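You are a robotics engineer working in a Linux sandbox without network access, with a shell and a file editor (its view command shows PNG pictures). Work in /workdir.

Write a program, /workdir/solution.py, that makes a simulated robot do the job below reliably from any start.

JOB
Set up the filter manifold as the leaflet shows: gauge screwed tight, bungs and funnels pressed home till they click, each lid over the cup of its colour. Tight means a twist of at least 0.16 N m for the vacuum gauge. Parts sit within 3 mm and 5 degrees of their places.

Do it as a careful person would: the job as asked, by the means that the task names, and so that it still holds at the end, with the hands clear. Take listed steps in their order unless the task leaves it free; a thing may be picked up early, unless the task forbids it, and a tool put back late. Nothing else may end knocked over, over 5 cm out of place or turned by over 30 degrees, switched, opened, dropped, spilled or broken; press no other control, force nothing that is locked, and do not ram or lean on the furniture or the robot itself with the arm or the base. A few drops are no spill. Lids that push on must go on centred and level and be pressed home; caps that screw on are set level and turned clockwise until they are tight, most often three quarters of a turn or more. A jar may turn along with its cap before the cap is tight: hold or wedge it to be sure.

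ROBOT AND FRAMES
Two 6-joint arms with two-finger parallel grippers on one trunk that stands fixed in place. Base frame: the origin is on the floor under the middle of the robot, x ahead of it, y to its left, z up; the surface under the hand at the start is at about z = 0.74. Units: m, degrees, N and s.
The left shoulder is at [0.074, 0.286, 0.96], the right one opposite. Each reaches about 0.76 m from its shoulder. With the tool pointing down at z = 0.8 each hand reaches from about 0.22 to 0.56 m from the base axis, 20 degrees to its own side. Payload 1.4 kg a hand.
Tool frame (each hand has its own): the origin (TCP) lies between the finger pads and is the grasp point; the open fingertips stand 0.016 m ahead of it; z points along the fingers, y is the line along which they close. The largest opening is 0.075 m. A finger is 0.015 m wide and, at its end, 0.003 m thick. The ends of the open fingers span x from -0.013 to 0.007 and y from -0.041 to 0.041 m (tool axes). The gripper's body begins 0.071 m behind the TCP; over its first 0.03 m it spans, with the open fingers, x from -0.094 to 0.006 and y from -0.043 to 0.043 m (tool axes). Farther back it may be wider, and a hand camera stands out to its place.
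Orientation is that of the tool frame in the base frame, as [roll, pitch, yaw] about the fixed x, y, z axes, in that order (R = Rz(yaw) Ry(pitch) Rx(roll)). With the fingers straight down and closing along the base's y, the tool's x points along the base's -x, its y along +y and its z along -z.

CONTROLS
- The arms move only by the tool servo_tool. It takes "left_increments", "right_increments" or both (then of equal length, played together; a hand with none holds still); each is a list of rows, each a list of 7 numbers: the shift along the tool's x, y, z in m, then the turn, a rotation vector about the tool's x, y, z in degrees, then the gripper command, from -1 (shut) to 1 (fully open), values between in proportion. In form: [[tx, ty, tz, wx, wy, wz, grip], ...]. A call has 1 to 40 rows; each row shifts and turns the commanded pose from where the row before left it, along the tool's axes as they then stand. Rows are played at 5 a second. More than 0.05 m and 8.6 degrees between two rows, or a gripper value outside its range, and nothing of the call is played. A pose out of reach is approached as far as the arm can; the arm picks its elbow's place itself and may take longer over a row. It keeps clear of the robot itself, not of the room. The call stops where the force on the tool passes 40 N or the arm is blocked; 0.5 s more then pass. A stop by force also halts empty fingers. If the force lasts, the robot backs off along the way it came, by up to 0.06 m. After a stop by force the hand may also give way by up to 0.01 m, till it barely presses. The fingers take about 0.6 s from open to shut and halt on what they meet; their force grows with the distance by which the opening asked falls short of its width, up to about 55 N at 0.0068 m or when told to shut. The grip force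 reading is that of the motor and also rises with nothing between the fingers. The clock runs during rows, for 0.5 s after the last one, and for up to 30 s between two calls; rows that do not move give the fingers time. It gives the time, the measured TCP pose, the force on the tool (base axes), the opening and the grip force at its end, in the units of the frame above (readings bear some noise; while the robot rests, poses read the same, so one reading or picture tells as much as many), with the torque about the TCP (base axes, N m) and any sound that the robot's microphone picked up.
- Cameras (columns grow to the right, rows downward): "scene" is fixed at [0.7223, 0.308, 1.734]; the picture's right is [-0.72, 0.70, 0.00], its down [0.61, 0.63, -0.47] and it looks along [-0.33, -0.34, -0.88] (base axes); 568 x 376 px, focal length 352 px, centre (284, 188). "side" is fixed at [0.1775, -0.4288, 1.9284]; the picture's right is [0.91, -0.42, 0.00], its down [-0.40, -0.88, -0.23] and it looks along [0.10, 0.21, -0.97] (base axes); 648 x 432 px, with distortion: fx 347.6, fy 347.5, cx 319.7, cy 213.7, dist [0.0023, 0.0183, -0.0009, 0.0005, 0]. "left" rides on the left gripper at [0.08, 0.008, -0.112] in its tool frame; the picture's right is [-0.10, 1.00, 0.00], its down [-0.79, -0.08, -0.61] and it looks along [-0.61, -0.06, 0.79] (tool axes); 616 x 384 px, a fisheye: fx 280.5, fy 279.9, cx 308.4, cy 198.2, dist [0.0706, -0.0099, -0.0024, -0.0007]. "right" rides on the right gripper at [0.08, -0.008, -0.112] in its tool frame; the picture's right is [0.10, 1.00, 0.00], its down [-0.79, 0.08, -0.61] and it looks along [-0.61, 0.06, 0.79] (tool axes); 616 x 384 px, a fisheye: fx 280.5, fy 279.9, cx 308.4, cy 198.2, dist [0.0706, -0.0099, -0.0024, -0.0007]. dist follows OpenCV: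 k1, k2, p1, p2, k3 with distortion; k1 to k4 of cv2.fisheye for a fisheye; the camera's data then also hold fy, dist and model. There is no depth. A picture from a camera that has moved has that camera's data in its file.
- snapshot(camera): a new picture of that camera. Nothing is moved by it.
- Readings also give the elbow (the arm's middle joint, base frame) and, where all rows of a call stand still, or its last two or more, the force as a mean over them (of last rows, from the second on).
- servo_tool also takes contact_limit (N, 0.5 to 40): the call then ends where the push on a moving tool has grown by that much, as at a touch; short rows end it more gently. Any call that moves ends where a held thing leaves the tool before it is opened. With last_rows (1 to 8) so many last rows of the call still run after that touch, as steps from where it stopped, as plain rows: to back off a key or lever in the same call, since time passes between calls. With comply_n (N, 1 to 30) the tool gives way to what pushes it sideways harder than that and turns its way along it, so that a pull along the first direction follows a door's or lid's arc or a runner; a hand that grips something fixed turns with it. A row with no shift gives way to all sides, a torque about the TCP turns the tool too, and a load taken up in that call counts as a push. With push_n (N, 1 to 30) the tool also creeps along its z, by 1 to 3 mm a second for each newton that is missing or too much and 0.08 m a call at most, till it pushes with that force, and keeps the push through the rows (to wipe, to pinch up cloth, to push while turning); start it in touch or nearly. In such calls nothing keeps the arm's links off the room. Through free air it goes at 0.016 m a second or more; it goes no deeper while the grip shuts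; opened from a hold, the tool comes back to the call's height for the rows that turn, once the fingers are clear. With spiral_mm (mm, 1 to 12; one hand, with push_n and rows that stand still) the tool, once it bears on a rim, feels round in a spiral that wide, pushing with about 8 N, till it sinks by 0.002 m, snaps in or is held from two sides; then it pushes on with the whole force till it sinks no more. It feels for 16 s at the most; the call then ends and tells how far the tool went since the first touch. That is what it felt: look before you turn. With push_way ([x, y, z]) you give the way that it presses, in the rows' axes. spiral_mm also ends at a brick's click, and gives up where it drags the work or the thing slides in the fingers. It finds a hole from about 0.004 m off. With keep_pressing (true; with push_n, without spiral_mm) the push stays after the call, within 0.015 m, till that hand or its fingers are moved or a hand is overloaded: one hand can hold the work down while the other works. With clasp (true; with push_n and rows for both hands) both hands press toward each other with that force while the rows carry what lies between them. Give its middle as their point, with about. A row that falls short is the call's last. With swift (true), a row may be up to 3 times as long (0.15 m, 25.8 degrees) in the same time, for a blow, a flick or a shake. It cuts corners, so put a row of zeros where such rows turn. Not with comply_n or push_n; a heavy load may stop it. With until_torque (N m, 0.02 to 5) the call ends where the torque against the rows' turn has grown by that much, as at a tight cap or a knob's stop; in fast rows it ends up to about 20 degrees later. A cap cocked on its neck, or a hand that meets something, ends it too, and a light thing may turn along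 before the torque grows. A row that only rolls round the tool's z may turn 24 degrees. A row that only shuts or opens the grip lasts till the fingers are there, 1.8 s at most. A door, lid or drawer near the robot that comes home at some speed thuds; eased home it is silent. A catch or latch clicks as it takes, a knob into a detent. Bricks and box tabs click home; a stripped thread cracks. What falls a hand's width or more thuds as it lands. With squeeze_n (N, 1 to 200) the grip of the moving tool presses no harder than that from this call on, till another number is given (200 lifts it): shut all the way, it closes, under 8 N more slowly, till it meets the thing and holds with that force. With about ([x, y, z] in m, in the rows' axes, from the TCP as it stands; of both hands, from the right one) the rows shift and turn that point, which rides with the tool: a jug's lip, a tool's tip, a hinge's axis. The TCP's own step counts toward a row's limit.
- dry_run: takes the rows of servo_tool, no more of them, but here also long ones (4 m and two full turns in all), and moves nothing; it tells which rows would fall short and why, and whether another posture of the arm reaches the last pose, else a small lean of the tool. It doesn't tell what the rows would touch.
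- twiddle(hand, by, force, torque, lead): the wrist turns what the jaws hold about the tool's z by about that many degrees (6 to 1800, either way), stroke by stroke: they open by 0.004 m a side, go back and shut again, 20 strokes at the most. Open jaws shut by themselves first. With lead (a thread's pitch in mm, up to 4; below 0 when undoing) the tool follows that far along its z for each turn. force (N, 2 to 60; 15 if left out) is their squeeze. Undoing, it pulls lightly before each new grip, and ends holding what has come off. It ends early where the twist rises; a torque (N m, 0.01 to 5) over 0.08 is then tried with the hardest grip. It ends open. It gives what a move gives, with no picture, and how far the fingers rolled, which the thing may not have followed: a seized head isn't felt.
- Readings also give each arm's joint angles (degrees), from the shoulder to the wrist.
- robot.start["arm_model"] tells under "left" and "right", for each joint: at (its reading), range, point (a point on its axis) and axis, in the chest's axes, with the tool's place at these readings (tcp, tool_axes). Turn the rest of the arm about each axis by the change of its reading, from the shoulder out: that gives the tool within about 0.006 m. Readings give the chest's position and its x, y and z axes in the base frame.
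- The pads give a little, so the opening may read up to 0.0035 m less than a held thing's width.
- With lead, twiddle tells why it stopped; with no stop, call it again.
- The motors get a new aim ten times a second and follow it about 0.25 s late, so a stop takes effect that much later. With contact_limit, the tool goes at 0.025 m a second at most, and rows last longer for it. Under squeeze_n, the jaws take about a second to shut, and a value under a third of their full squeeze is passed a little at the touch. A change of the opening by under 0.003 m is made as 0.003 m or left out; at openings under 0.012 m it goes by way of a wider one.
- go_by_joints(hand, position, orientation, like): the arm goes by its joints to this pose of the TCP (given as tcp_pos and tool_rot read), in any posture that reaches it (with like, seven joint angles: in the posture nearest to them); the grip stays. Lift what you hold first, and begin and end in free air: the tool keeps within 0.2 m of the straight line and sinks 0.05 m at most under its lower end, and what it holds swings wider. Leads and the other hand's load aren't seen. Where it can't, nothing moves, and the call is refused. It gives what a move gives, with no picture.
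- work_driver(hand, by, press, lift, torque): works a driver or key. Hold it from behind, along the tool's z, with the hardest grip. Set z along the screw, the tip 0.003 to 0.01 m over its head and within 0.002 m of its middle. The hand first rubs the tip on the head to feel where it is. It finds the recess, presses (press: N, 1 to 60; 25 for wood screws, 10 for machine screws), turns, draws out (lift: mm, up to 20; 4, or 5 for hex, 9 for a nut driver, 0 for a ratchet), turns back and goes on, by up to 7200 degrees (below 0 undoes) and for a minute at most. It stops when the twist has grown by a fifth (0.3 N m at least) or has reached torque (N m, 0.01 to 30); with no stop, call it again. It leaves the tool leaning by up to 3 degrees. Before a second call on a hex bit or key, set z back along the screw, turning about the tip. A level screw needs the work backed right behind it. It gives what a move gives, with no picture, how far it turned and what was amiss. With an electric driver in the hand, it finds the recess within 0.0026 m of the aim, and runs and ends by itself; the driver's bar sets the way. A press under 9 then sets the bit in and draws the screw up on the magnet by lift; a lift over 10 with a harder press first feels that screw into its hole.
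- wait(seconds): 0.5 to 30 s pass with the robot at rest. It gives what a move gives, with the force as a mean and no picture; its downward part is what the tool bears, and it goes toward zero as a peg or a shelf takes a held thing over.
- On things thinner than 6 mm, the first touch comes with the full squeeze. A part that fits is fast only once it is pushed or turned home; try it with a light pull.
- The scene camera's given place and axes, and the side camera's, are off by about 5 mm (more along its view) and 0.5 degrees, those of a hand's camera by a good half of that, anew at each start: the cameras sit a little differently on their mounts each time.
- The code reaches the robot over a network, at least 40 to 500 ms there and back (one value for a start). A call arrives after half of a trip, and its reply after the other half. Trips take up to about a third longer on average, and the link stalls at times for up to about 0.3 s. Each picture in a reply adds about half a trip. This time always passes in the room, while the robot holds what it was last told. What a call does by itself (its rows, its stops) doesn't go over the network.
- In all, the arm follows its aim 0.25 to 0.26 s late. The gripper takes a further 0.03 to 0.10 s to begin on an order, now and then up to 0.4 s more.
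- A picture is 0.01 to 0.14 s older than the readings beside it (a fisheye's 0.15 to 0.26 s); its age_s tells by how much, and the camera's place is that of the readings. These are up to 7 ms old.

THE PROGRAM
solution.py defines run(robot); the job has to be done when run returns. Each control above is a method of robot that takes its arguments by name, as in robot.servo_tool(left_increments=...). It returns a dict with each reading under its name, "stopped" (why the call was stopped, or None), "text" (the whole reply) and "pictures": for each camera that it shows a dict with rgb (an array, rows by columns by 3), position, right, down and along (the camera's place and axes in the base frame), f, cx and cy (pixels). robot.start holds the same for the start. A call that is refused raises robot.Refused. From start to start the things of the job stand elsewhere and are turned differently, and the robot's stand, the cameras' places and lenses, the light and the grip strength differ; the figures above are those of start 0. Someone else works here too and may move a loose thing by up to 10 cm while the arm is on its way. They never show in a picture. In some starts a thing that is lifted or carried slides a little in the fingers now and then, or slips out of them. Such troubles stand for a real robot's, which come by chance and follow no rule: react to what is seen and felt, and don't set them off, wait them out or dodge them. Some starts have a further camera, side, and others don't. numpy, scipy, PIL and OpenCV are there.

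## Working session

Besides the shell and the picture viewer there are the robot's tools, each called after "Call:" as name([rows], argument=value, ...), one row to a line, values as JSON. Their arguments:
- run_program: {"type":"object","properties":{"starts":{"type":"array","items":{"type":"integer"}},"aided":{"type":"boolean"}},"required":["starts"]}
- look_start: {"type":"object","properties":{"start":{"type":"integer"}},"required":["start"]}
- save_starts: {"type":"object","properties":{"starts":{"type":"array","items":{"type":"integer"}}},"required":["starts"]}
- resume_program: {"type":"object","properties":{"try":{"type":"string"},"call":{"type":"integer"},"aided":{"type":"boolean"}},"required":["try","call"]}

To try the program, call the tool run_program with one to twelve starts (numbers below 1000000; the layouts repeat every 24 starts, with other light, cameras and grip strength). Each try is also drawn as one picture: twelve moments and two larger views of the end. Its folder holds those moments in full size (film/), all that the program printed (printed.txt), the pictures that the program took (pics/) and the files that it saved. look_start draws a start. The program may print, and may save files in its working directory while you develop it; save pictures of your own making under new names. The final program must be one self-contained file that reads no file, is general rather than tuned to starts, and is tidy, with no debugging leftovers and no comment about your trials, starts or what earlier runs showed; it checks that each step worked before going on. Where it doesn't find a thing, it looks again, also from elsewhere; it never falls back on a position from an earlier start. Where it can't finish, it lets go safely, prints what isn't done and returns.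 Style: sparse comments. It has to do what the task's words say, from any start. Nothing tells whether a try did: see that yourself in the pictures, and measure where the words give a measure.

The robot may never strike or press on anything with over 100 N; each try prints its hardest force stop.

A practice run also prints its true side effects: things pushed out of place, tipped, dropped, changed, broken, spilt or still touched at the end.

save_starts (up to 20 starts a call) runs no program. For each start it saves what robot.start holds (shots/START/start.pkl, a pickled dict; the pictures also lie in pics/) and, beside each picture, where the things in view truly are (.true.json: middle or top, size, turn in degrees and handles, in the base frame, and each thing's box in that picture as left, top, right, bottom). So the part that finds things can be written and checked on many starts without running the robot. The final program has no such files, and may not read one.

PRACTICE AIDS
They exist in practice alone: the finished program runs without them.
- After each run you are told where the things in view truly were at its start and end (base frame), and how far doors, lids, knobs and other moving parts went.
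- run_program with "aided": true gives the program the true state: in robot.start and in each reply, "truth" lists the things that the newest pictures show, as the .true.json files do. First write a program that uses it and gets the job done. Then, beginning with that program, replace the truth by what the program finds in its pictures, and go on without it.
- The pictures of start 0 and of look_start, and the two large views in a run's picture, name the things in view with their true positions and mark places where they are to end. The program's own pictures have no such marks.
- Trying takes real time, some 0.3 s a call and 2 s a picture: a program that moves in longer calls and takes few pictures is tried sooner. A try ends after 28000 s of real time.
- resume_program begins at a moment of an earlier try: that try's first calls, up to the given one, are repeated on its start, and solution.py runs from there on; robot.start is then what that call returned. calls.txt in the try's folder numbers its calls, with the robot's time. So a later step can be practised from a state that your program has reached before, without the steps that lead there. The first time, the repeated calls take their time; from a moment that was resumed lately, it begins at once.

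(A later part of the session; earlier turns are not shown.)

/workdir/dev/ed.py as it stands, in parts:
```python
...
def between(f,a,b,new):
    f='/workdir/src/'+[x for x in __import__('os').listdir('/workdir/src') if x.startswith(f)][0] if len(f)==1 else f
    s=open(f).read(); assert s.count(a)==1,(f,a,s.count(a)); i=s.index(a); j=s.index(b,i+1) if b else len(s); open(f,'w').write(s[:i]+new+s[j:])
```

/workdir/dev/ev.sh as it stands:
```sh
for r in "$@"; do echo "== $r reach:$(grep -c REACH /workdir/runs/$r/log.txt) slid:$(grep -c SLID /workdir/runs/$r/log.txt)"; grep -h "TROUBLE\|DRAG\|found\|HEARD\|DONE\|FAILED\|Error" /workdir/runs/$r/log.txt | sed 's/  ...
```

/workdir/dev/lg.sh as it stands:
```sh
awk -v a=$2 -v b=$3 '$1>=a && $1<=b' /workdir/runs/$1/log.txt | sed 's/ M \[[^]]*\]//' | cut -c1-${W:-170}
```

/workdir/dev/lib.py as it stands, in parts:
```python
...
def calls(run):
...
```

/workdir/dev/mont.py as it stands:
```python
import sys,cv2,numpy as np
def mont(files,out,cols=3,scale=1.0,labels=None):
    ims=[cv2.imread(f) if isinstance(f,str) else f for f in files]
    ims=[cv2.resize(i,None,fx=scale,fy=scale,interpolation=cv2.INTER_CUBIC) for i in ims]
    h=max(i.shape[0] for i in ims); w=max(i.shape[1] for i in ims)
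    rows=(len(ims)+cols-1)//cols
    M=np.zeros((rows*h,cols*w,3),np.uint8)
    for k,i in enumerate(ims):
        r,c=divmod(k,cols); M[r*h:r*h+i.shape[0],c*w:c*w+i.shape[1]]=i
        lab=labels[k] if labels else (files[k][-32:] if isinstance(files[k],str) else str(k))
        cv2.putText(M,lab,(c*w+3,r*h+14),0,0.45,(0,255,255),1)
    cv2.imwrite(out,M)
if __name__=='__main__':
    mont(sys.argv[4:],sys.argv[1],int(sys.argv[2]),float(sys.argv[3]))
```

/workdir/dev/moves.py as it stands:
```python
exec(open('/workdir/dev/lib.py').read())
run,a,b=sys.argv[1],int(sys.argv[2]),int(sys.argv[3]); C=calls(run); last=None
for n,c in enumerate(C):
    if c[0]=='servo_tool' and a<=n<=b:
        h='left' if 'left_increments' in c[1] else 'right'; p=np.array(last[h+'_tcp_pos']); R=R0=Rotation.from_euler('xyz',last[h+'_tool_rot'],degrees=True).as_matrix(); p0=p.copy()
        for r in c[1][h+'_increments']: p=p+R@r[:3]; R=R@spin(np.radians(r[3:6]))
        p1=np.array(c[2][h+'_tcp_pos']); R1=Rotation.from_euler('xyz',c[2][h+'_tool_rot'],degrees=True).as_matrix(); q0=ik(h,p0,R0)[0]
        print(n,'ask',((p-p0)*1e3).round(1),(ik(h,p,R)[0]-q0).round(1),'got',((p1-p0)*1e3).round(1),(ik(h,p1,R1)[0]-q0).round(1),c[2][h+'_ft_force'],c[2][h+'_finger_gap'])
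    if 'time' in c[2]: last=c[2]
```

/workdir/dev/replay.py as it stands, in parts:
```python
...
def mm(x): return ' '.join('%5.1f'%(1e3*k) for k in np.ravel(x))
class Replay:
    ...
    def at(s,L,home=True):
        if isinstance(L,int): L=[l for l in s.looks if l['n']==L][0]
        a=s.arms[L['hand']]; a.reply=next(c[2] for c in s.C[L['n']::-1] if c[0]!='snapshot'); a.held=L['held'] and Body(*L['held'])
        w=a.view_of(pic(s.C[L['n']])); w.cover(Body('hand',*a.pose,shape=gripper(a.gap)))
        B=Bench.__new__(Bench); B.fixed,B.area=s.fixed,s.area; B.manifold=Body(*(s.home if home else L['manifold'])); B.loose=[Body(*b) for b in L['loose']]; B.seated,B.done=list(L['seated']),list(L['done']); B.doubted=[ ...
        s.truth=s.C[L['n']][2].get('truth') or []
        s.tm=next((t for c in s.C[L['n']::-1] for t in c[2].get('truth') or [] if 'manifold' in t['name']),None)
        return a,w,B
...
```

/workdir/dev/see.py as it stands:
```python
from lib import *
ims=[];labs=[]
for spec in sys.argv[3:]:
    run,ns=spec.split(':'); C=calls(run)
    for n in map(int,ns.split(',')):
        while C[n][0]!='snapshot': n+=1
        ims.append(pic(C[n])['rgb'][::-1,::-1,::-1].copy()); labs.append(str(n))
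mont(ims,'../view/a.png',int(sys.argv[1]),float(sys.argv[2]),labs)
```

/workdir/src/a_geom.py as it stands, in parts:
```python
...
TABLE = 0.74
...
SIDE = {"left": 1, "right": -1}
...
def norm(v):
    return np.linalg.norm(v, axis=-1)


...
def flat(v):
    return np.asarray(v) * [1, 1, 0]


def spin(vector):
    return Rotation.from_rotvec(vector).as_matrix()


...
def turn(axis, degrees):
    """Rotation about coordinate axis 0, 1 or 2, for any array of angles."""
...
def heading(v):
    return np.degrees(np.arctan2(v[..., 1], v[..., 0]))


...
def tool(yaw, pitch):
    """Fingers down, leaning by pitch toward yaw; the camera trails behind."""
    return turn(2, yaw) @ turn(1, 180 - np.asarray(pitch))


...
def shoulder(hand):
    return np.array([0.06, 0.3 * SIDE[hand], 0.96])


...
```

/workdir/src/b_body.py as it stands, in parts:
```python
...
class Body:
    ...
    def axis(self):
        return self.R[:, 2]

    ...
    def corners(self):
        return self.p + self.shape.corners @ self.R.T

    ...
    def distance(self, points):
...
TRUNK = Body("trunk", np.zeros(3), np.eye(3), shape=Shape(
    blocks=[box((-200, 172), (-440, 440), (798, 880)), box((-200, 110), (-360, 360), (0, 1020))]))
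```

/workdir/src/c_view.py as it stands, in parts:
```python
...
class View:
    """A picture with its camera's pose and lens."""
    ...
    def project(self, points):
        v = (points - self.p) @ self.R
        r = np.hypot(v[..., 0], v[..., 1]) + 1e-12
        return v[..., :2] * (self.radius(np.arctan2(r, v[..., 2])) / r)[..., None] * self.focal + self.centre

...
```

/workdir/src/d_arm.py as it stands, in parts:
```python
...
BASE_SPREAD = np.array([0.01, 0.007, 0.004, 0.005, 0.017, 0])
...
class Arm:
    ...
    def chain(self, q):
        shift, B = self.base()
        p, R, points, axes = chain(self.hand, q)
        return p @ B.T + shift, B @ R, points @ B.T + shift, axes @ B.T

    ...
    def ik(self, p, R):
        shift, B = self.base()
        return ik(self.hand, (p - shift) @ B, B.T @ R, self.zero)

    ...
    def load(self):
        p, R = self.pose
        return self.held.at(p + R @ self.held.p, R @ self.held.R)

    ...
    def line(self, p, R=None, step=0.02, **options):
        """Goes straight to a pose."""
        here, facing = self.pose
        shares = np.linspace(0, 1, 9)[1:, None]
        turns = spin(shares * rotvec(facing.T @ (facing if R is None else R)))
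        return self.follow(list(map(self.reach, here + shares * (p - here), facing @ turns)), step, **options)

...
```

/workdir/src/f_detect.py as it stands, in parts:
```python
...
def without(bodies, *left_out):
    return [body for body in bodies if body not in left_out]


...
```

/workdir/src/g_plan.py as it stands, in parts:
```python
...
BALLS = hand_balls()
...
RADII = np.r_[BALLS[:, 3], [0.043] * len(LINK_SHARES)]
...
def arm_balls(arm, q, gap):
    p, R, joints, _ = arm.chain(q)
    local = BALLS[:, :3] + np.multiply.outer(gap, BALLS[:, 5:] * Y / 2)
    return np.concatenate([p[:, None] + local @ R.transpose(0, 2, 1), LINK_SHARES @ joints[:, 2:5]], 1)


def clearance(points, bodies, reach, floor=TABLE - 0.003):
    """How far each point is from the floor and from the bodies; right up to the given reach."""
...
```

```bash
cd /workdir/dev && export OMP_NUM_THREADS=1 OPENBLAS_NUM_THREADS=1; python moves.py 026_start12 321 329 | cut -c1-175; python moves.py 026_start18 335 346 | cut -c1-175; grep -h "settle" ../runs/02[56]*/log.txt | wc -l;  grep -h "settle" ../runs/02[56]*/log.txt | awk '{if ($6*$6+$7*$7+$8*$8>9) print}' | wc -l; cat lib.py
```

```text
321 ask [  0.6   0.8 -51.3] [ 0.   5.1  0.4 -4.2 -0.2 -0.2] got [  2.6   0.2 -50.8] [-0.   6.  -1.2 -4.2 -0.5 -0.2] [-5.0, 2.0, 1.1] 0.0
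323 ask [ -2.7   0.2 -25. ] [ 0.   1.2  2.8 -3.3  0.2 -0.1] got [ -3.2   1.8 -28.3] [ 0.1  1.7  2.1 -2.7  0.2 -0. ] [5.3, -1.4, -3.0] 0.0
324 ask [ 0.2 -1.   1.5] [-0.1 -0.6  1.3 -1.2 -0.  -0.1] got [-1.3 -1.1 -1.1] [-0.1 -0.8  1.8 -1.  -0.1  0.1] [7.5, -2.4, -2.7] 0.0
325 ask [ 1.2 -0.4  2.5] [-0.  -0.  -0.1 -0.4  0.  -0.2] got [ 1.6 -1.8  6.3] [-0.1 -0.4  0.1 -0.4 -0.1 -0.5] [-2.9, 0.7, -0.1] 0.0
326 ask [ 0.1  0.9 -2. ] [ 0.1  0.7 -1.2  0.8  0.   0.3] got [2.5 2.  2.4] [ 0.2  0.7 -1.6  0.4 -0.   0.1] [-5.8, 1.3, 1.3] 0.0
327 ask [-2.  -0.6 -4.4] [-0.   0.3 -0.3  0.8  0.1  0.3] got [ -4.6  -0.2 -10.4] [-0.1 -0.5  2.4 -0.6  0.   0.3] [7.3, -0.2, -2.2] 0.0
328 ask [ 1.8 -0.4  4.2] [ 0.   0.3 -1.2  0.4  0.  -0. ] got [ 3.7 -1.  11.5] [ 0.   0.5 -2.9  1.4  0.1  0. ] [-6.6, 1.6, 1.4] 0.0
329 ask [-1.3  0.4 -5.4] [ 0.   0.2  0.5 -0.2 -0.  -0. ] got [ -5.1   2.  -14.6] [ 0.1 -0.8  3.9 -1.7 -0.  -0.1] [8.9, -3.2, -2.3] 0.0
335 ask [  0.2  -3.1 -40.1] [-0.1  6.  -4.4 -0.1  0.6  0.2] got [  1.6  -1.3 -37.5] [ 0.2  6.7 -6.2  1.1  0.9  0.3] [-4.0, 2.0, 1.2] 0.0
336 ask [-1.1 -1.5 -2.7] [-0.2 -0.4  1.5 -1.  -0.3 -0.1] got [-3.6 -2.4 -9.1] [-0.3 -0.7  3.1 -1.7 -0.1 -0.1] [6.7, -2.9, -1.8] 0.0
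337 ask [1.8 0.4 4.6] [ 0.  -0.2 -0.3 -0.1 -0.3 -0. ] got [ 2.9 -0.2 10.5] [-0.1 -0.6 -0.3 -0.2 -0.5 -0. ] [-5.1, 1.9, 1.0] 0.0
338 ask [-0.5  0.5 -4. ] [ 0.1  0.9 -1.4  1.1  0.3 -0. ] got [ 0.4  0.8 -3.3] [ 0.1  0.7 -0.8  0.3  0.1  0. ] [-5.7, 1.8, 2.1] 0.0
340 ask [ -3.8  -1.  -33. ] [-0.2  0.7  5.9 -6.2 -0.  -0.2] got [ -7.    0.  -41.2] [-0.2  0.8  6.7 -6.  -0.  -0.1] [6.4, -2.6, -1.6] 0.0
341 ask [ 2.7 -0.9  6.2] [ 0.  -0.2 -0.1 -0.8  0.  -0.1] got [ 5.2 -2.2 14.1] [ 0.   0.1 -2.   0.1 -0.   0. ] [-6.7, 3.0, 1.5] 0.0
342 ask [-1.8  1.  -6. ] [ 0.   0.   0.8 -0.1  0.  -0.1] got [ -4.5   3.9 -14.5] [ 0.2 -0.3  2.6 -0.6  0.2 -0.1] [7.6, -3.2, -2.3] 0.0
343 ask [ 2.1 -2.4  6.7] [-0.1 -0.  -0.7 -0.2 -0.1  0.1] got [ 5.1 -3.8 14.7] [-0.1  0.  -1.7 -0.4 -0.1  0. ] [-5.7, 2.9, 1.8] 0.0
344 ask [-2.4  1.  -6.2] [-0.   0.3 -0.2  0.9 -0.   0. ] got [-2.   0.2 -5.5] [-0.1  0.5 -0.4  0.9 -0.   0. ] [-0.3, 0.3, -0.1] 0.0
345 ask [-0.5  0.6 -1.1] [ 0.  -0.1  0.3  0.  -0.  -0. ] got [-2.3  1.3 -6.1] [ 0.  -0.1  1.1 -0.1  0.1  0. ] [-7.4, 3.2, 1.1] 0.0
346 ask [ 1.2 -0.3  3.5] [-0.  -0.3  0.3 -0.6 -0.1 -0. ] got [ 1.2 -0.4  1.8] [ 0.   0.  -0.1 -0.5  0.   0. ] [5.9, -2.2, -2.4] 0.0
68
40
import glob,sys,pickle,time,os
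sys.path.insert(0,'/workdir/dev')
from mont import mont
for _f in sorted(glob.glob('/workdir/src/*.py')): exec(compile(open(_f).read(),_f,'exec'))
np.set_printoptions(precision=4,suppress=True,linewidth=200)
def draw(view,bodies,others=(),size=400,pad=12,pts=None):
    o=Outline(view,bodies,others); u=o.pixels if len(o.pixels) else view.project(np.array([b.middle for b in bodies]))
    lo=u.min(0)-pad; hi=u.max(0)+pad; c=(lo+hi)/2; w=max((hi-lo).max(),40); s=size/w
    M=np.array([[s,0,size/2-s*c[0]],[0,s,size/2-s*c[1]]]); im=cv2.warpAffine(view.rgb,M,(size,size),flags=cv2.INTER_CUBIC)[...,::-1].copy()
    if len(o.pixels):
        off,wt=o.match(1.5)
        for p,f,k in zip(o.pixels,off,wt): cv2.circle(im,tuple(((M@[*p,1])*16).round().astype(int).tolist()),18,(0,255,0) if abs(f)<.8 and k>.15 else (255,0,255),-1,cv2.LINE_AA,4)
    return im[::-1,::-1].copy() if view.fisheye else im
def calls(run):
    out=[]; f=open(f'/workdir/runs/{run}/calls.pkl','rb')
    while True:
        try: out.append(pickle.load(f))
        except EOFError: break
    files=sorted((x for x in glob.glob(f'/workdir/runs/{run}/pics/*.png') if not os.path.basename(x).startswith('000')),key=lambda x:int(os.path.basename(x).split('_')[0]))
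    snaps=[c for c in out if c[0]=='snapshot']
    for c,x in zip(snaps,files): c[2]['pictures'][c[1]['camera']]['file']=x
    return out
def pic(c):
    p=dict(c[2]['pictures'][c[1]['camera']]); p['rgb']=cv2.imread(p['file'])[...,::-1].copy(); return p
def survey(run,n=20):
    C=calls(run); snaps=[c for c in C if c[0]=='snapshot']; it=iter(snaps)
    rb=type('R',(),dict(start=C[0][2],snapshot=lambda s,camera:{'pictures':{camera:pic(next(it))}}))()
    arms={h:Arm(rb,h) for h in SIDE}; views=[]; last=C[0][2]
    for c in C[3:]:
        if c[0]=='snapshot':
            a=arms[c[1]['camera']]; a.reply=last; views.append(a.view_of(pic(c)))
            if len(views)==n: break
        else: last=c[2]
    for a in arms.values(): a.find_mount([v for v in views if v.arm is a]); a.reply=last
    T={}
    for c in [C[0]]+snaps[:n+2]:
        for t in c[2].get('truth') or []:
            if not any(k[0]==t['name'] and norm(np.subtract(k[1],t['centre']))<.01 for k in T): T[t['name'],tuple(t['centre'])]=t
    return list(arms.values()),views,list(T.values())
def views_of(run,cal='009_start0'):
    C=calls(run); snaps=[c for c in C if c[0]=='snapshot']; it=iter(snaps)
    rb=type('R',(),dict(start=C[0][2],snapshot=lambda s,camera:{'pictures':{camera:pic(next(it))}}))()
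    arms={h:Arm(rb,h) for h in SIDE}; K=pickle.load(open(f'/workdir/dev/cal_{cal}.pkl','rb'))[0]; V={}; last=C[0][2]
    for a in arms.values(): a.errors,a.mount,a.white=K[a.hand]
    for n,c in enumerate(C):
        if c[0]=='snapshot':
            a=arms[c[1]['camera']]; a.reply=last; w=V[n]=a.view_of(pic(c)); w.cover(Body("hand",*a.pose,shape=gripper(a.gap))); w.tcp=a.pose
        elif 'time' in c[2]: last=c[2]
    return V
import json
def things(s):
    T={}
    for f in glob.glob(f'/workdir/shots/{s}/pics/*.true.json'):
        for t in json.load(open(f))['things']: T[(t['name'],tuple(t.get('centre',t.get('top'))))]=t
    return [T[k] for k in sorted(T)]
def run_of(s): return '0%d_start%d'%(15+s//12,24+s)
def calibrated(s):
    arms,views,T=survey(run_of(s),21); K,plays,marks=pickle.load(open(f'/workdir/dev/cal/{s}.pkl','rb'))
    for a in arms: a.errors,a.mount,a.white=K[a.hand]
    for w,p in zip(views,plays): w.play=p; w.arm.place_view(w)
    return arms,views,marks
def kind_of(t): return [k for k in ('lid','manifold','gauge','bung','support','disc','funnel') if k in t['name']][0]
```

```bash
cd /workdir/dev && export OMP_NUM_THREADS=1 OPENBLAS_NUM_THREADS=1; cat > t2.py <<'E'
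from lib import *
D=[]
for run in sorted(os.path.basename(x) for x in glob.glob('/workdir/runs/02[256]_*')):
    C=calls(run); last=None; prev={}
    for n,c in enumerate(C):
        if c[0]=='servo_tool':
            h='left' if 'left_increments' in c[1] else 'right'; p=np.array(last[h+'_tcp_pos']); R=R0=Rotation.from_euler('xyz',last[h+'_tool_rot'],degrees=True).as_matrix(); p0=p.copy()
            for r in c[1][h+'_increments']: p=p+R@r[:3]; R=R@spin(np.radians(r[3:6]))
            p1=np.array(c[2][h+'_tcp_pos']); R1=Rotation.from_euler('xyz',c[2][h+'_tool_rot'],degrees=True).as_matrix(); q0=ik(h,p0,R0)[0]
            F=turn(2,heading(p0-shoulder(h)))
            if len(c[1])==1 and norm(p-p0)>1e-5: D.append(dict(run=run,n=n,h=h,q=q0,ask=(p-p0)@F*1e3,got=(p1-p0)@F*1e3,qa=ik(h,p,R)[0]-q0,qg=ik(h,p1,R1)[0]-q0,f0=np.array(last[h+'_ft_force'])@F,f1=np.array(c[2][h+'_ft_force'])@F,reach='reach' in c[2]['text'],m=ik(h,p0,R0)[1]))
        if 'time' in c[2]: last=c[2]
pickle.dump(D,open('moves.pkl','wb'))
for lo,hi in ((0,28),(28,35),(35,45),(45,60),(60,90),(90,180)):
    S=[d for d in D if lo<=d['q'][2]<hi and norm(d['ask'])<8 and not d['reach']]
    e=np.array([d['got']-d['ask'] for d in S]); a=np.array([d['ask'] for d in S])
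    A=np.c_[a,np.array([np.sign(d['qa'][:4]) for d in S]),np.array([d['f0'] for d in S])]
    k=np.linalg.lstsq(A,e,rcond=None)[0]
    print(lo,hi,len(S),'rms',e.std(0).round(1),'res',(e-A@k).std(0).round(1),'\n r:',k[:,0].round(2),'\n z:',k[:,2].round(2))
E
python t2.py;  grep -h "settle" ../runs/02[56]*/log.txt | awk '{if ($6*$6+$7*$7+$8*$8>9) print}' | cut -c1-50 | paste - - - -
```

```text
0 28 133 rms [1.4 0.9 3.1] res [1.1 0.8 2.6] 
 r: [ 0.39 -0.39  0.03  0.05  0.15 -0.24  0.26  0.08 -0.46  0.02] 
 z: [ 0.7  -0.76 -0.06  0.13  0.11 -0.69  0.88  0.15 -0.15 -0.3 ]
28 35 248 rms [1.5 0.6 2.5] res [1.2 0.6 1.7] 
 r: [ 0.08 -0.44  0.16 -0.09  0.14 -0.28  0.17  0.03 -0.25  0.  ] 
 z: [ 0.55  0.    0.15 -0.21  0.21 -0.65  0.17  0.1   0.13 -0.13]
35 45 382 rms [1.2 0.6 1.7] res [1.1 0.6 1.4] 
 r: [ 0.18 -0.01  0.04  0.02  0.17 -0.2   0.04  0.02  0.    0.01] 
 z: [ 0.14  0.1   0.13  0.08  0.4  -0.21  0.14  0.08  0.04 -0.07]
45 60 507 rms [1.  0.5 1.5] res [0.8 0.5 1.2] 
 r: [ 0.25  0.02  0.04  0.06  0.14 -0.12  0.14  0.05 -0.03 -0.05] 
 z: [ 0.32 -0.05  0.02  0.05  0.34 -0.12  0.19  0.11 -0.16 -0.29]
60 90 710 rms [0.8 0.7 1.3] res [0.7 0.6 1. ] 
 r: [ 0.11  0.11 -0.03 -0.11  0.02 -0.11  0.07  0.03  0.01 -0.03] 
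 z: [ 0.18  0.22 -0.02 -0.2   0.43 -0.13 -0.15  0.04  0.1  -0.43]
90 180 644 rms [0.8 0.7 1.1] res [0.7 0.6 1. ] 
 r: [-0.1  -0.01  0.04 -0.06  0.15  0.    0.03 -0.02  0.03 -0.04] 
 z: [-0.04  0.11 -0.1  -0.06  0.17 -0.02 -0.03  0.01  0.03 -0.15]
249 443   settle 7 left 1.3 1.5 2.8	394 874   settle 7 left 3.4 0.7 6.5	221 396   settle 7 left -1.3 1.3 -3.7	329 564   settle 7 left -3.6 1.5 -8.1
367 615   settle 7 left 1.7 -0.6 5.4	502 1068   settle 7 left -0.7 -3.6 4.3	561 855   settle 7 left 1.4 2.4 5.3	397 571   settle 7 left 0.5 -1.0 5.5
408 580   settle 7 left 5.1 0.5 8.2	419 588   settle 7 left 4.0 0.1 7.9	430 596   settle 7 left 3.5 1.8 7.8	441 605   settle 7 left 2.2 -0.8 6.8
452 613   settle 7 left 6.8 1.2 7.6	498 666   settle 7 left 2.9 1.3 5.0	520 684   settle 7 left 3.2 3.2 0.2	531 693   settle 7 left 1.1 5.1 -1.3
542 702   settle 7 left 5.7 0.8 -1.0	567 734   settle 7 left -1.9 0.4 -3.5	614 781   settle 7 left 1.3 2.3 3.5	625 791   settle 7 left 1.2 0.6 3.5
636 800   settle 7 left 2.4 0.8 2.9	662 833   settle 7 left -0.9 0.6 -2.8	690 862   settle 7 left 2.1 1.4 5.1	712 879   settle 7 left 4.1 4.2 1.3
723 888   settle 7 left 1.5 4.2 -1.0	734 897   settle 7 left 5.9 0.9 -0.7	774 944   settle 7 left 1.1 1.3 4.8	785 954   settle 7 left 1.3 1.8 3.5
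796 964   settle 7 left 1.8 0.9 3.9	807 974   settle 7 left 1.9 1.0 3.1	818 983   settle 7 left 1.9 1.8 3.2	829 993   settle 7 left 1.5 1.5 3.8
80 134   settle 7 left -2.1 1.8 -2.1	263 451   settle 7 left 3.2 0.4 3.4	274 461   settle 7 left 4.5 -0.0 3.4	285 472   settle 7 left 5.0 -0.3 2.9
296 482   settle 7 left 4.4 -0.7 3.1	307 492   settle 7 left 6.0 1.1 2.8	332 528   settle 7 left 2.5 -0.4 3.3	279 565   settle 7 left 1.8 -1.8 3.9
```

```bash
cd /workdir/dev && export OMP_NUM_THREADS=1 OPENBLAS_NUM_THREADS=1; cat > t3.py <<'E'
from replay import *
for run,n in (('026_start12',318),('026_start18',330),('025_start12',None)):
    P=Replay(run); a,w,B=P.at(n or P.looks[0]['n'],home=False); a=P.arms['right']
    part=max((b for b in B.loose if b.kind=='support'),key=lambda b:norm(b.p-shoulder('right')))
    others=without(B.bodies,part); bear=heading(part.p-shoulder('right'))
    print(run,mm(part.p),'r',norm(flat(part.p-shoulder('right')-a.errors[3][:3]*BASE_SPREAD[:3])),'zero',a.zero)
    for h in (44,47,50,53):
      out=[]
      for pitch in range(60,74,2):
        best=None
        for depth in range(6,32):
            R=tool(bear+np.arange(-6,7,2.),pitch); p=part.p+(h*Z-depth*R[...,2])/1000
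            q,m=a.ik(p,R); i=m.argmax()
            if m[i]>1:
                balls=arm_balls(a,q[i:i+1],0.068)[0]; cam=(balls[:,2]-RADII-TABLE).min(); oth=(clearance(balls,others,RADII+.03,0)-RADII).min()
                out.append('p%d d%d cam%.0f/%.0f'%(pitch,depth,cam*1e3,min(oth*1e3,99))); break
      print(' h',h,' | '.join(out))
E
python t3.py
```

```text
026_start12 785.4 -478.7 740.0 r 0.7504225142672223 zero [ 0.4958  0.4308 -0.2188  0.5631  1.3566 -1.1782]
 h 44 p62 d29 cam14/-17 | p64 d23 cam5/-18 | p66 d17 cam-4/-12 | p68 d13 cam-11/-9 | p70 d9 cam-18/-4 | p72 d6 cam-25/-0
 h 47 p62 d28 cam16/-15 | p64 d23 cam8/-18 | p66 d17 cam-1/-12 | p68 d13 cam-8/-9 | p70 d8 cam-16/-3 | p72 d6 cam-22/-0
 h 50 p62 d28 cam19/-12 | p64 d22 cam10/-17 | p66 d17 cam2/-12 | p68 d12 cam-6/-8 | p70 d8 cam-13/-3 | p72 d6 cam-19/-0
 h 53 p62 d28 cam22/-9 | p64 d22 cam13/-17 | p66 d17 cam5/-12 | p68 d12 cam-3/-6 | p70 d8 cam-10/-3 | p72 d6 cam-16/-0
026_start18 726.7 -617.7 740.0 r 0.7371387584889352 zero [ 0.2898  1.0045 -0.115   1.1316  0.9502 -1.1703]
 h 44 p60 d20 cam15/-16 | p62 d14 cam6/-11 | p64 d8 cam-2/-5 | p66 d6 cam-8/-5 | p68 d6 cam-14/-4 | p70 d6 cam-19/-2 | p72 d6 cam-25/-1
 h 47 p60 d20 cam18/-13 | p62 d14 cam9/-11 | p64 d8 cam1/-5 | p66 d6 cam-5/-5 | p68 d6 cam-11/-4 | p70 d6 cam-16/-2 | p72 d6 cam-22/-1
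 h 50 p60 d20 cam21/-10 | p62 d14 cam12/-11 | p64 d8 cam4/-5 | p66 d6 cam-2/-5 | p68 d6 cam-8/-4 | p70 d6 cam-13/-2 | p72 d6 cam-19/-1
 h 53 p60 d20 cam24/-7 | p62 d13 cam15/-10 | p64 d8 cam7/-5 | p66 d6 cam1/-3 | p68 d6 cam-5/-4 | p70 d6 cam-10/-2 | p72 d6 cam-16/-1
025_start12 785.6 -478.6 740.0 r 0.7502337678467123 zero [ 0.4668  0.4063 -0.1006  0.5184  1.3577 -1.2183]
 h 44 p62 d28 cam13/-18 | p64 d22 cam4/-17 | p66 d17 cam-4/-12 | p68 d13 cam-11/-10 | p70 d9 cam-18/-5 | p72 d6 cam-25/-0
 h 47 p62 d28 cam16/-15 | p64 d22 cam7/-17 | p66 d17 cam-1/-12 | p68 d12 cam-9/-9 | p70 d8 cam-16/-4 | p72 d6 cam-22/-0
 h 50 p62 d28 cam19/-12 | p64 d22 cam10/-17 | p66 d17 cam2/-12 | p68 d12 cam-6/-9 | p70 d8 cam-13/-4 | p72 d6 cam-19/-0
 h 53 p62 d28 cam22/-9 | p64 d22 cam13/-17 | p66 d17 cam5/-12 | p68 d12 cam-3/-7 | p70 d8 cam-10/-4 | p72 d6 cam-16/-0
```

```bash
cd /workdir/dev && export OMP_NUM_THREADS=1 OPENBLAS_NUM_THREADS=1; grep -n "blocked\|passed its limit" ../runs/02[2-6]*/log.txt | sed 's/; the commanded.*//' | cut -c9-200; cat > t4.py <<'E'
from replay import *
import re
for run in ('026_start22','026_start2'):
    P=Replay(run)
    for n,c in enumerate(P.C):
        if c[2].get('stopped') and 'blocked' in c[2]['stopped']:
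            L=[l for l in P.looks if l['n']<=n][-1]; a,w,B=P.at(L,home=False); h='left' if 'left_increments' in c[1] else 'right'; a=P.arms[h]; a.reply=c[2]
            q=a.joints; p,R,J,ax=a.chain(q); print(run,n,h,q.round(),c[2]['stopped'][:120]); print(' tcp',mm(p),'elbow',mm(J[2]),'j4',mm(J[3]),'j5',mm(J[4]))
            for b in B.bodies+[TRUNK]:
                d=[b.distance(np.linspace(J[i],J[i+1],11)) for i in (1,2,3)]; hb=b.distance(arm_balls(a,q[None],a.gap)[0][:len(BALLS)])-BALLS[:,3]
                if min(map(min,d))<.07 or hb.min()<.015: print('   ',b.kind,mm(b.top),[(round(x.min()*1e3),int(x.argmin())) for x in d],'hand %.0f'%(hb.min()*1e3),mm(BALLS[hb.argmin(),:3]))
E
python t4.py; ls ../runs/026_start22/film
```

```text
026_start12/log.txt:117:334 576 TROUBLE stopped in row 4 (right hand): the force on the tool passed its limit at 40 N (the readings are from after the stop)
026_start12/log.txt:119:336 578 TROUBLE stopped in row 2 (right hand): the force on the tool passed its limit at 40 N (the readings are from after the stop)
026_start2/log.txt:150:385 600 TROUBLE stopped in row 3 (left hand): the arm was blocked
026_start22/log.txt:272:599 916 TROUBLE stopped in row 5 (right hand): the arm was blocked (forearm on something outside)
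026_start22/log.txt:276:604 922 TROUBLE stopped in row 5 (right hand): the arm was blocked (forearm on something outside)
026_start22/log.txt:280:609 929 TROUBLE stopped in row 5 (right hand): the arm was blocked (forearm on something outside)
026_start22 599 right [  5.  30. 119.  22.  54.  97.] stopped in row 5 (right hand): the arm was blocked (forearm on something outside); the commanded pose is now the measure
 tcp 408.0 -132.3 839.4 elbow 202.9 -284.2 1194.1 j4 383.1 -268.2 1018.3 j5 395.9 -267.3 945.4
    bung 490.1 -250.0 832.0 [(412, 3), (207, 10), (137, 10)] hand 12 -95.0  19.0 -64.0
    support 490.3 -160.0 864.0 [(410, 4), (201, 10), (144, 10)] hand 10 -16.6  15.0 -35.0
    support 490.1 -250.0 864.0 [(392, 4), (176, 10), (109, 10)] hand 6 -81.1  19.0 -64.0
    disc 490.3 -160.0 869.0 [(411, 4), (200, 10), (145, 10)] hand 14 -16.0  19.0 -45.0
    funnel 490.1 -250.0 931.5 [(356, 6), (119, 10), (69, 10)] hand 11 -81.1  19.0 -64.0
    trunk   0.0   0.0 1020.0 [(-34, 0), (139, 2), (211, 0)] hand 177   2.0 -19.0 -64.0
026_start22 604 right [  6.  30. 120.  20.  53.  97.] stopped in row 5 (right hand): the arm was blocked (forearm on something outside); the commanded pose is now the measure
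 tcp 404.7 -129.4 834.2 elbow 204.6 -282.9 1193.0 j4 379.7 -266.1 1012.2 j5 393.0 -265.0 939.4
    bung 490.1 -250.0 832.0 [(411, 3), (203, 10), (133, 10)] hand 14 -95.0  19.0 -64.0
    support 490.3 -160.0 864.0 [(409, 4), (197, 10), (141, 10)] hand 12 -16.6  15.0 -35.0
    support 490.1 -250.0 864.0 [(391, 4), (172, 10), (106, 10)] hand 10 -81.1  19.0 -64.0
    funnel 490.1 -250.0 931.5 [(355, 6), (116, 10), (71, 10)] hand 15 -84.0  32.0 -78.0
    trunk   0.0   0.0 1020.0 [(-34, 0), (137, 2), (208, 0)] hand 174   2.0 -19.0 -64.0
026_start22 609 right [  5.  30. 120.  21.  53.  97.] stopped in row 5 (right hand): the arm was blocked (forearm on something outside); the commanded pose is now the measure
 tcp 408.7 -129.2 842.1 elbow 201.9 -283.8 1194.5 j4 381.3 -267.3 1017.9 j5 395.7 -266.2 945.4
    bung 490.1 -250.0 832.0 [(412, 3), (207, 10), (137, 10)] hand 13 -95.0  19.0 -64.0
    support 490.3 -160.0 864.0 [(411, 4), (201, 10), (144, 10)] hand 9 -29.3  15.0 -35.0
    support 490.1 -250.0 864.0 [(392, 4), (177, 10), (109, 10)] hand 4 -95.0  19.0 -64.0
    disc 490.3 -160.0 869.0 [(412, 4), (200, 10), (144, 10)] hand 14 -16.0  19.0 -45.0
    funnel 490.1 -250.0 931.5 [(356, 6), (119, 10), (69, 10)] hand 9 -81.1  19.0 -64.0
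    trunk   0.0   0.0 1020.0 [(-34, 0), (139, 2), (209, 0)] hand 177   2.0 -19.0 -64.0
026_start2 385 left [ 64.  64.  63.  80. 101. -25.] stopped in row 3 (left hand): the arm was blocked; the commanded pose is now the measured one
 tcp 251.2  13.4 790.9 elbow 162.3  68.2 1078.9 j4 265.3 -139.1 978.7 j5 251.6 -107.7 913.1
    trunk   0.0   0.0 1020.0 [(-49, 0), (59, 0), (80, 10)] hand 31 -84.0 -32.0 -78.0
00_0s.png
01_36s.png
02_115s.png
03_170s.png
04_279s.png
05_389s.png
06_593s.png
07_815s.png
08_1003s.png
09_1175s.png
10_1448s.png
11_1683s.png
```

```bash
cd /workdir/dev && export OMP_NUM_THREADS=1 OPENBLAS_NUM_THREADS=1; cat > t5.py <<'E'
from lib import *
ims=[]
for s in (0,3):
  S=pickle.load(open(f'/workdir/shots/{s}/start.pkl','rb'))
  for cam in ('scene','side'):
    if cam not in S['pictures']: continue
    w=View(S['pictures'][cam])
    for h in SIDE:
        p=np.array(S[h+'_tcp_pos']);R=Rotation.from_euler('xyz',S[h+'_tool_rot'],degrees=True).as_matrix(); q=ik(h,p,R)[0]; _,_,J,ax=chain(h,q)
        c=w.project(J[4]); k=360/(.36*w.focal[0]/norm(w.p-J[4])); M=np.array([[k,0,180-k*c[0]],[0,k,180-k*c[1]]]); im=cv2.warpAffine(w.rgb,M,(360,360),flags=cv2.INTER_CUBIC)[...,::-1].copy(); im=(255*(im/255.)**.6).astype(np.uint8)
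        u=lambda x:tuple((M@[*w.project(x),1]).round().astype(int).tolist())
        for a,b in zip(J[2:],[*J[3:],p]): cv2.line(im,u(a),u(b),(0,255,0),1)
        cv2.line(im,u(J[4]),u(J[4]+.075*ax[4]*SIDE[h]),(0,0,255),1); cv2.line(im,u(J[3]-.06*ax[3]),u(J[3]+.06*ax[3]),(255,0,0),1); ims.append(im)
mont(ims,'../view/a.png',4,1,[str(i) for i in range(len(ims))])
E
python t5.py; python -c "
import cv2;print(cv2.imread('/workdir/runs/026_start22/film/07_815s.png').shape)"
```

```text
(400, 640, 3)
```

View /workdir/view/a.png

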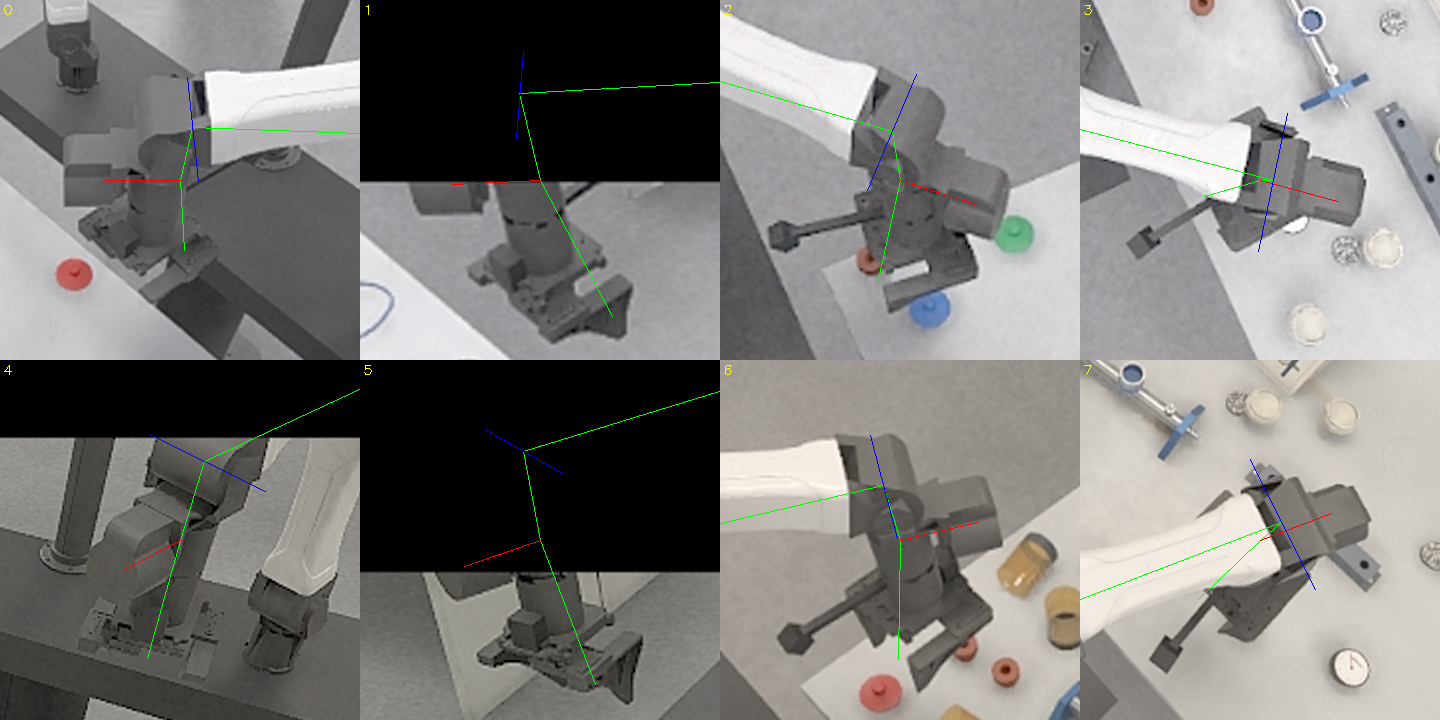

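```bash
cd /workdir/dev && export OMP_NUM_THREADS=1 OPENBLAS_NUM_THREADS=1; cat ed.py; cat > e1.py <<'E'
from ed import *
between('g','LINK_SHARES =','HOVER =','''# The forearm's and the wrist's balls, as shares of the last three joints' points and of the wrist motor's axis.
LINKS = np.array([(1 - s, s, 0, 0) for s in np.linspace(0.3, 1, 7)]
                 + [(0, 0.5, 0.5, 0), (0, 0, 1, 0.035), (0, 0, 1, 0.075)])
RADII = np.r_[BALLS[:, 3], [0.044] * len(LINKS)]
NEEDS = np.r_[BALLS[:, 4], [0.008] * len(LINKS)]
''')
between('g','def arm_balls','def clearance','''def arm_balls(arm, q, gap):
    p, R, joints, axes = arm.chain(q)
    local = BALLS[:, :3] + np.multiply.outer(gap, BALLS[:, 5:] * Y / 2)
    links = LINKS @ np.concatenate([joints[:, 2:5], SIDE[arm.hand] * axes[:, 4:5]], 1)
    return np.concatenate([p[:, None] + local @ R.transpose(0, 2, 1), links], 1)


''')
E
python e1.py; grep -n "HOVER =\|def clearance" ../src/g_plan.py; sed -i 's/hb=b.distance(arm_balls(a,q\[None\],a.gap)\[0\]\[:len(BALLS)\])-BALLS\[:,3\]/hb=b.distance(arm_balls(a,q[None],a.gap)[0])-RADII/; s/,mm(BALLS\[hb.argmin(),:3\]))/,hb.argmin()-len(BALLS))/' t4.py; python t4.py | cut -c1-150 | grep -v "support\|bung\|disc"; sh lg.sh 026_start2 372 392; python moves.py 026_start2 381 387
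```

```text
def sub(f,a,b):
    f='/workdir/src/'+[x for x in __import__('os').listdir('/workdir/src') if x.startswith(f)][0] if len(f)==1 else f
    s=open(f).read(); assert s.count(a)==1,(f,a,s.count(a)); open(f,'w').write(s.replace(a,b))
def between(f,a,b,new):
    f='/workdir/src/'+[x for x in __import__('os').listdir('/workdir/src') if x.startswith(f)][0] if len(f)==1 else f
    s=open(f).read(); assert s.count(a)==1,(f,a,s.count(a)); i=s.index(a); j=s.index(b,i+1) if b else len(s); open(f,'w').write(s[:i]+new+s[j:])
24:HOVER = 0.07
34:def clearance(points, bodies, reach, floor=TABLE - 0.003):
026_start22 599 right [  5.  30. 119.  22.  54.  97.] stopped in row 5 (right hand): the arm was blocked (forearm on something outside); the commanded
 tcp 408.0 -132.3 839.4 elbow 202.9 -284.2 1194.1 j4 383.1 -268.2 1018.3 j5 395.9 -267.3 945.4
    funnel 490.1 -250.0 931.5 [(356, 6), (119, 10), (69, 10)] hand -17 9
    trunk   0.0   0.0 1020.0 [(-34, 0), (139, 2), (211, 0)] hand 103 0
026_start22 604 right [  6.  30. 120.  20.  53.  97.] stopped in row 5 (right hand): the arm was blocked (forearm on something outside); the commanded
 tcp 404.7 -129.4 834.2 elbow 204.6 -282.9 1193.0 j4 379.7 -266.1 1012.2 j5 393.0 -265.0 939.4
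    funnel 490.1 -250.0 931.5 [(355, 6), (116, 10), (71, 10)] hand -22 9
    trunk   0.0   0.0 1020.0 [(-34, 0), (137, 2), (208, 0)] hand 103 0
026_start22 609 right [  5.  30. 120.  21.  53.  97.] stopped in row 5 (right hand): the arm was blocked (forearm on something outside); the commanded
 tcp 408.7 -129.2 842.1 elbow 201.9 -283.8 1194.5 j4 381.3 -267.3 1017.9 j5 395.7 -266.2 945.4
    funnel 490.1 -250.0 931.5 [(356, 6), (119, 10), (69, 10)] hand -15 9
    trunk   0.0   0.0 1020.0 [(-34, 0), (139, 2), (209, 0)] hand 102 0
026_start2 385 left [ 64.  64.  63.  80. 101. -25.] stopped in row 3 (left hand): the arm was blocked; the commanded pose is now the measured one
 tcp 251.2  13.4 790.9 elbow 162.3  68.2 1078.9 j4 265.3 -139.1 978.7 j5 251.6 -107.7 913.1
    trunk   0.0   0.0 1020.0 [(-49, 0), (59, 0), (80, 10)] hand 31 -42
374 584   refit funnel 0.1 -0.2 4.5 q 0.84
375 586   shut p 239.5 166.0 769.4 F [2.3, -0.7, 0.0] gap 55.5 
385 600 TROUBLE stopped in row 3 (left hand): the arm was blocked; the commanded pose is now the measured one p 251.2 13.4 790.9 F [-1.3, 2.6, 5.3] gap 52.2 
387 603 TROUBLE stopped in row 4 (left hand): the held thing left the tool; the commanded pose is now the measured one p 251.3 5.0 819.4 F [-1.0, 2.3, 0.4] gap 34.4 
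388 604   press 2.5 p 251.7 4.7 810.6 F [-2.0, 4.1, 0.3] gap 11.8  above -50.9
389 606   press 2.5 p 251.3 5.9 802.0 F [-1.4, 0.5, 1.5] gap 0.0  above -59.6
390 607   press 2.5 p 251.3 6.5 792.3 F [0.4, -1.3, 1.1] gap 0.0  above -69.5
391 608   press 2.5 p 251.7 6.1 782.3 F [-3.5, 5.4, 0.9] gap 0.0  above -79.6
392 610   press 2.5 p 251.8 6.5 773.5 F [0.3, 0.9, 1.7] gap 0.0  above -88.2
381 ask [  0.9 -10.6 -16.9] [-0.2  1.2 -0.2 -3.8 -1.7  0.2] got [-0.4 -0.2 -2.1] [-0.1  1.2 -1.4  1.  -0.2  0.3] [-1.2, -5.3, 24.0] 0.0519
382 ask [  1.3 -10.4 -14.8] [-0.1  0.   1.2 -4.9 -1.5 -0. ] got [-1.8  1.6 -2.5] [ 0.  -0.3  1.2 -0.9 -0.2  0.4] [1.4, -8.5, 30.8] 0.0521
383 ask [  3.  -11.9 -12.4] [-0.1  0.3  0.1 -4.1 -1.3 -0.4] got [ 0.4 -0.1 -2.8] [-0.2  0.5 -0.4 -0.  -0.4 -0.3] [-2.6, -4.0, 33.3] 0.0522
384 ask [  2.6 -11.7  -9.7] [ 0.1 -0.2  0.5 -4.  -0.8 -0.1] got [-1.2 -0.1 -1.8] [ 0.1 -0.4  1.  -1.  -0.1  0.2] [-0.5, -3.6, 36.7] 0.0524
385 ask [  3.7 -11.6  -8. ] [-0.   0.2 -0.4 -3.1 -0.7 -0.2] got [ 0.   8.7 10. ] [-0.1  0.2 -0.9  3.6  1.  -0.4] [-1.3, 2.6, 5.3] 0.0522
386 ask [0. 0. 0.] [0. 0. 0. 0. 0. 0.] got [ 0.  -0.5 -0.4] [-0.   0.1 -0.1 -0.  -0.1  0.1] [-1.1, 1.6, 3.3] 0.0522
387 ask [ 0.5  0.9 39.9] [-0.1 -5.2 -0.   4.2  0.1  0. ] got [ 0.4 -7.  28.6] [ 0.  -5.3  1.1  0.4 -0.8  0.3] [-1.0, 2.3, 0.4] 0.0344
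```

```bash
cd /workdir/dev && export OMP_NUM_THREADS=1 OPENBLAS_NUM_THREADS=1; W=220 sh lg.sh 026_start2 362 373; python moves.py 026_start2 375 381; python see.py 3 0.7 026_start2:374,376,379; cat > t6.py <<'E'
from replay import *
P=Replay('026_start2')
for n in range(376,386):
    c=P.C[n]; print(n,[(t['name'][:6],t['centre'],t['tilt'],t['yaw']) for t in c[2]['truth'] if norm(np.array(t['centre'][:2])-(.25,.05))<.16])
a,w,B=P.at(379,home=False); print(mm(a.load.middle),a.load.axis); a.reply=P.C[381][2]; print(mm(a.load.middle),a.load.corners[:,2].min()); b=arm_balls(a,a.joints[None],a.gap)[0]; k=b[:,2]-RADII; print(k.min(),k.argmin()-len(BALLS),mm(b[k.argmin()]))
E
python t6.py
```

```text
362 563   withdraw p 391.9 -93.5 883.8 F [0.5, -0.1, 1.1] gap 40.9 
365 566   inspect ('disc', 1) True 0.0 0.0 0.0 tilt 0.3 q 0.70 true ERR 0.1 0.8 0.5 tilt 0
365 566 CARRY left  funnel at 260.1 162.6 767.7 tilt 90 pitch 24 roll 14 cost 0.1 ->  funnel at 256.0 -28.0 767.7 tilt 90 pitch 24 roll -24 cost 0.1 grip (55.5, 45, 0, 0, 0) cpu 64
368 578   refit funnel -0.4 0.5 1.8 q 0.85
370 580   refit funnel -0.5 -0.5 2.0 q 0.77
375 ask [0. 0. 0.] [0. 0. 0. 0. 0. 0.] got [-0.2 -0.2 -0.4] [ 0.1 -0.1  0.2 -0.3  0.1 -0. ] [2.3, -0.7, 0.0] 0.0555
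377 ask [ 0.4  0.8 70.3] [ -0.2 -10.3  -2.7  13.    0.1  -0.1] got [ 2.1 -0.2 67.9] [ -0.1 -10.1  -2.7  12.3   0.1  -0.1] [0.7, 0.1, -2.4] 0.0555
378 ask [  17.2 -170.9    0.6] [ 35.8  26.3 -48.4  20.2  16.4 -39.7] got [  16.6 -172.2    1.3] [ 35.7  26.2 -48.8  20.3  15.9 -39.3] [-2.3, 4.7, -0.6] 0.0555
380 ask [ -0.2  -0.1 -61.8] [ 0.3  5.8  3.5 -9.1  0.4 -0.3] got [ -1.2  11.1 -45.1] [ 0.4  4.5  4.1 -5.4  2.2 -0.5] [-0.9, -2.2, 13.5] 0.0519
381 ask [  0.9 -10.6 -16.9] [-0.2  1.2 -0.2 -3.8 -1.7  0.2] got [-0.4 -0.2 -2.1] [-0.1  1.2 -1.4  1.  -0.2  0.3] [-1.2, -5.3, 24.0] 0.0519
376 [('porous', [0.39, -0.002, 0.864], 0, 36.0), ('filter', [0.39, -0.002, 0.836], 0, 132.0), ('rubber', [0.39, -0.002, 0.818], 0, 8.0), ('filter', [0.261, 0.163, 0.768], 90, -97.0)]
377 [('porous', [0.39, -0.002, 0.864], 0, 36.0), ('filter', [0.39, -0.002, 0.836], 0, 132.0), ('rubber', [0.39, -0.002, 0.818], 0, 8.0), ('filter', [0.263, 0.162, 0.836], 91, 169.0)]
378 [('porous', [0.39, -0.002, 0.864], 0, 36.0), ('filter', [0.39, -0.002, 0.836], 0, 132.0), ('rubber', [0.39, -0.002, 0.818], 0, 8.0), ('filter', [0.256, -0.03, 0.835], 91, 86.0)]
379 [('porous', [0.39, -0.002, 0.864], 0, 36.0), ('filter', [0.39, -0.002, 0.836], 0, 132.0), ('rubber', [0.39, -0.002, 0.818], 0, 8.0), ('filter', [0.256, -0.03, 0.835], 91, 86.0)]
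380 [('porous', [0.39, -0.002, 0.864], 0, 36.0), ('filter', [0.39, -0.002, 0.836], 0, 132.0), ('rubber', [0.39, -0.002, 0.818], 0, 8.0), ('filter', [0.256, 0.007, 0.768], 90, 2.0)]
381 [('porous', [0.39, -0.002, 0.864], 0, 36.0), ('filter', [0.39, -0.002, 0.836], 0, 132.0), ('rubber', [0.39, -0.002, 0.818], 0, 8.0), ('filter', [0.255, 0.007, 0.768], 90, 2.0)]
382 [('porous', [0.39, -0.002, 0.864], 0, 36.0), ('filter', [0.39, -0.002, 0.836], 0, 132.0), ('rubber', [0.39, -0.002, 0.818], 0, 8.0), ('filter', [0.255, 0.007, 0.768], 90, 2.0)]
383 [('porous', [0.39, -0.002, 0.864], 0, 36.0), ('filter', [0.39, -0.002, 0.836], 0, 132.0), ('rubber', [0.39, -0.002, 0.818], 0, 8.0), ('filter', [0.255, 0.008, 0.768], 90, 2.0)]
384 [('porous', [0.39, -0.002, 0.864], 0, 36.0), ('filter', [0.39, -0.002, 0.836], 0, 132.0), ('rubber', [0.39, -0.002, 0.818], 0, 8.0), ('filter', [0.255, 0.008, 0.768], 90, 2.0)]
385 [('porous', [0.39, -0.002, 0.864], 0, 36.0), ('filter', [0.39, -0.002, 0.836], 0, 132.0), ('rubber', [0.39, -0.002, 0.818], 0, 8.0), ('filter', [0.252, 0.018, 0.768], 88, -11.0)]
255.7 -29.3 838.6 [-0.0117  0.9999 -0.0078]
254.1 -17.3 789.6 0.7594413391425492
0.7723910134778859 -181 282.3   7.2 772.4
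```

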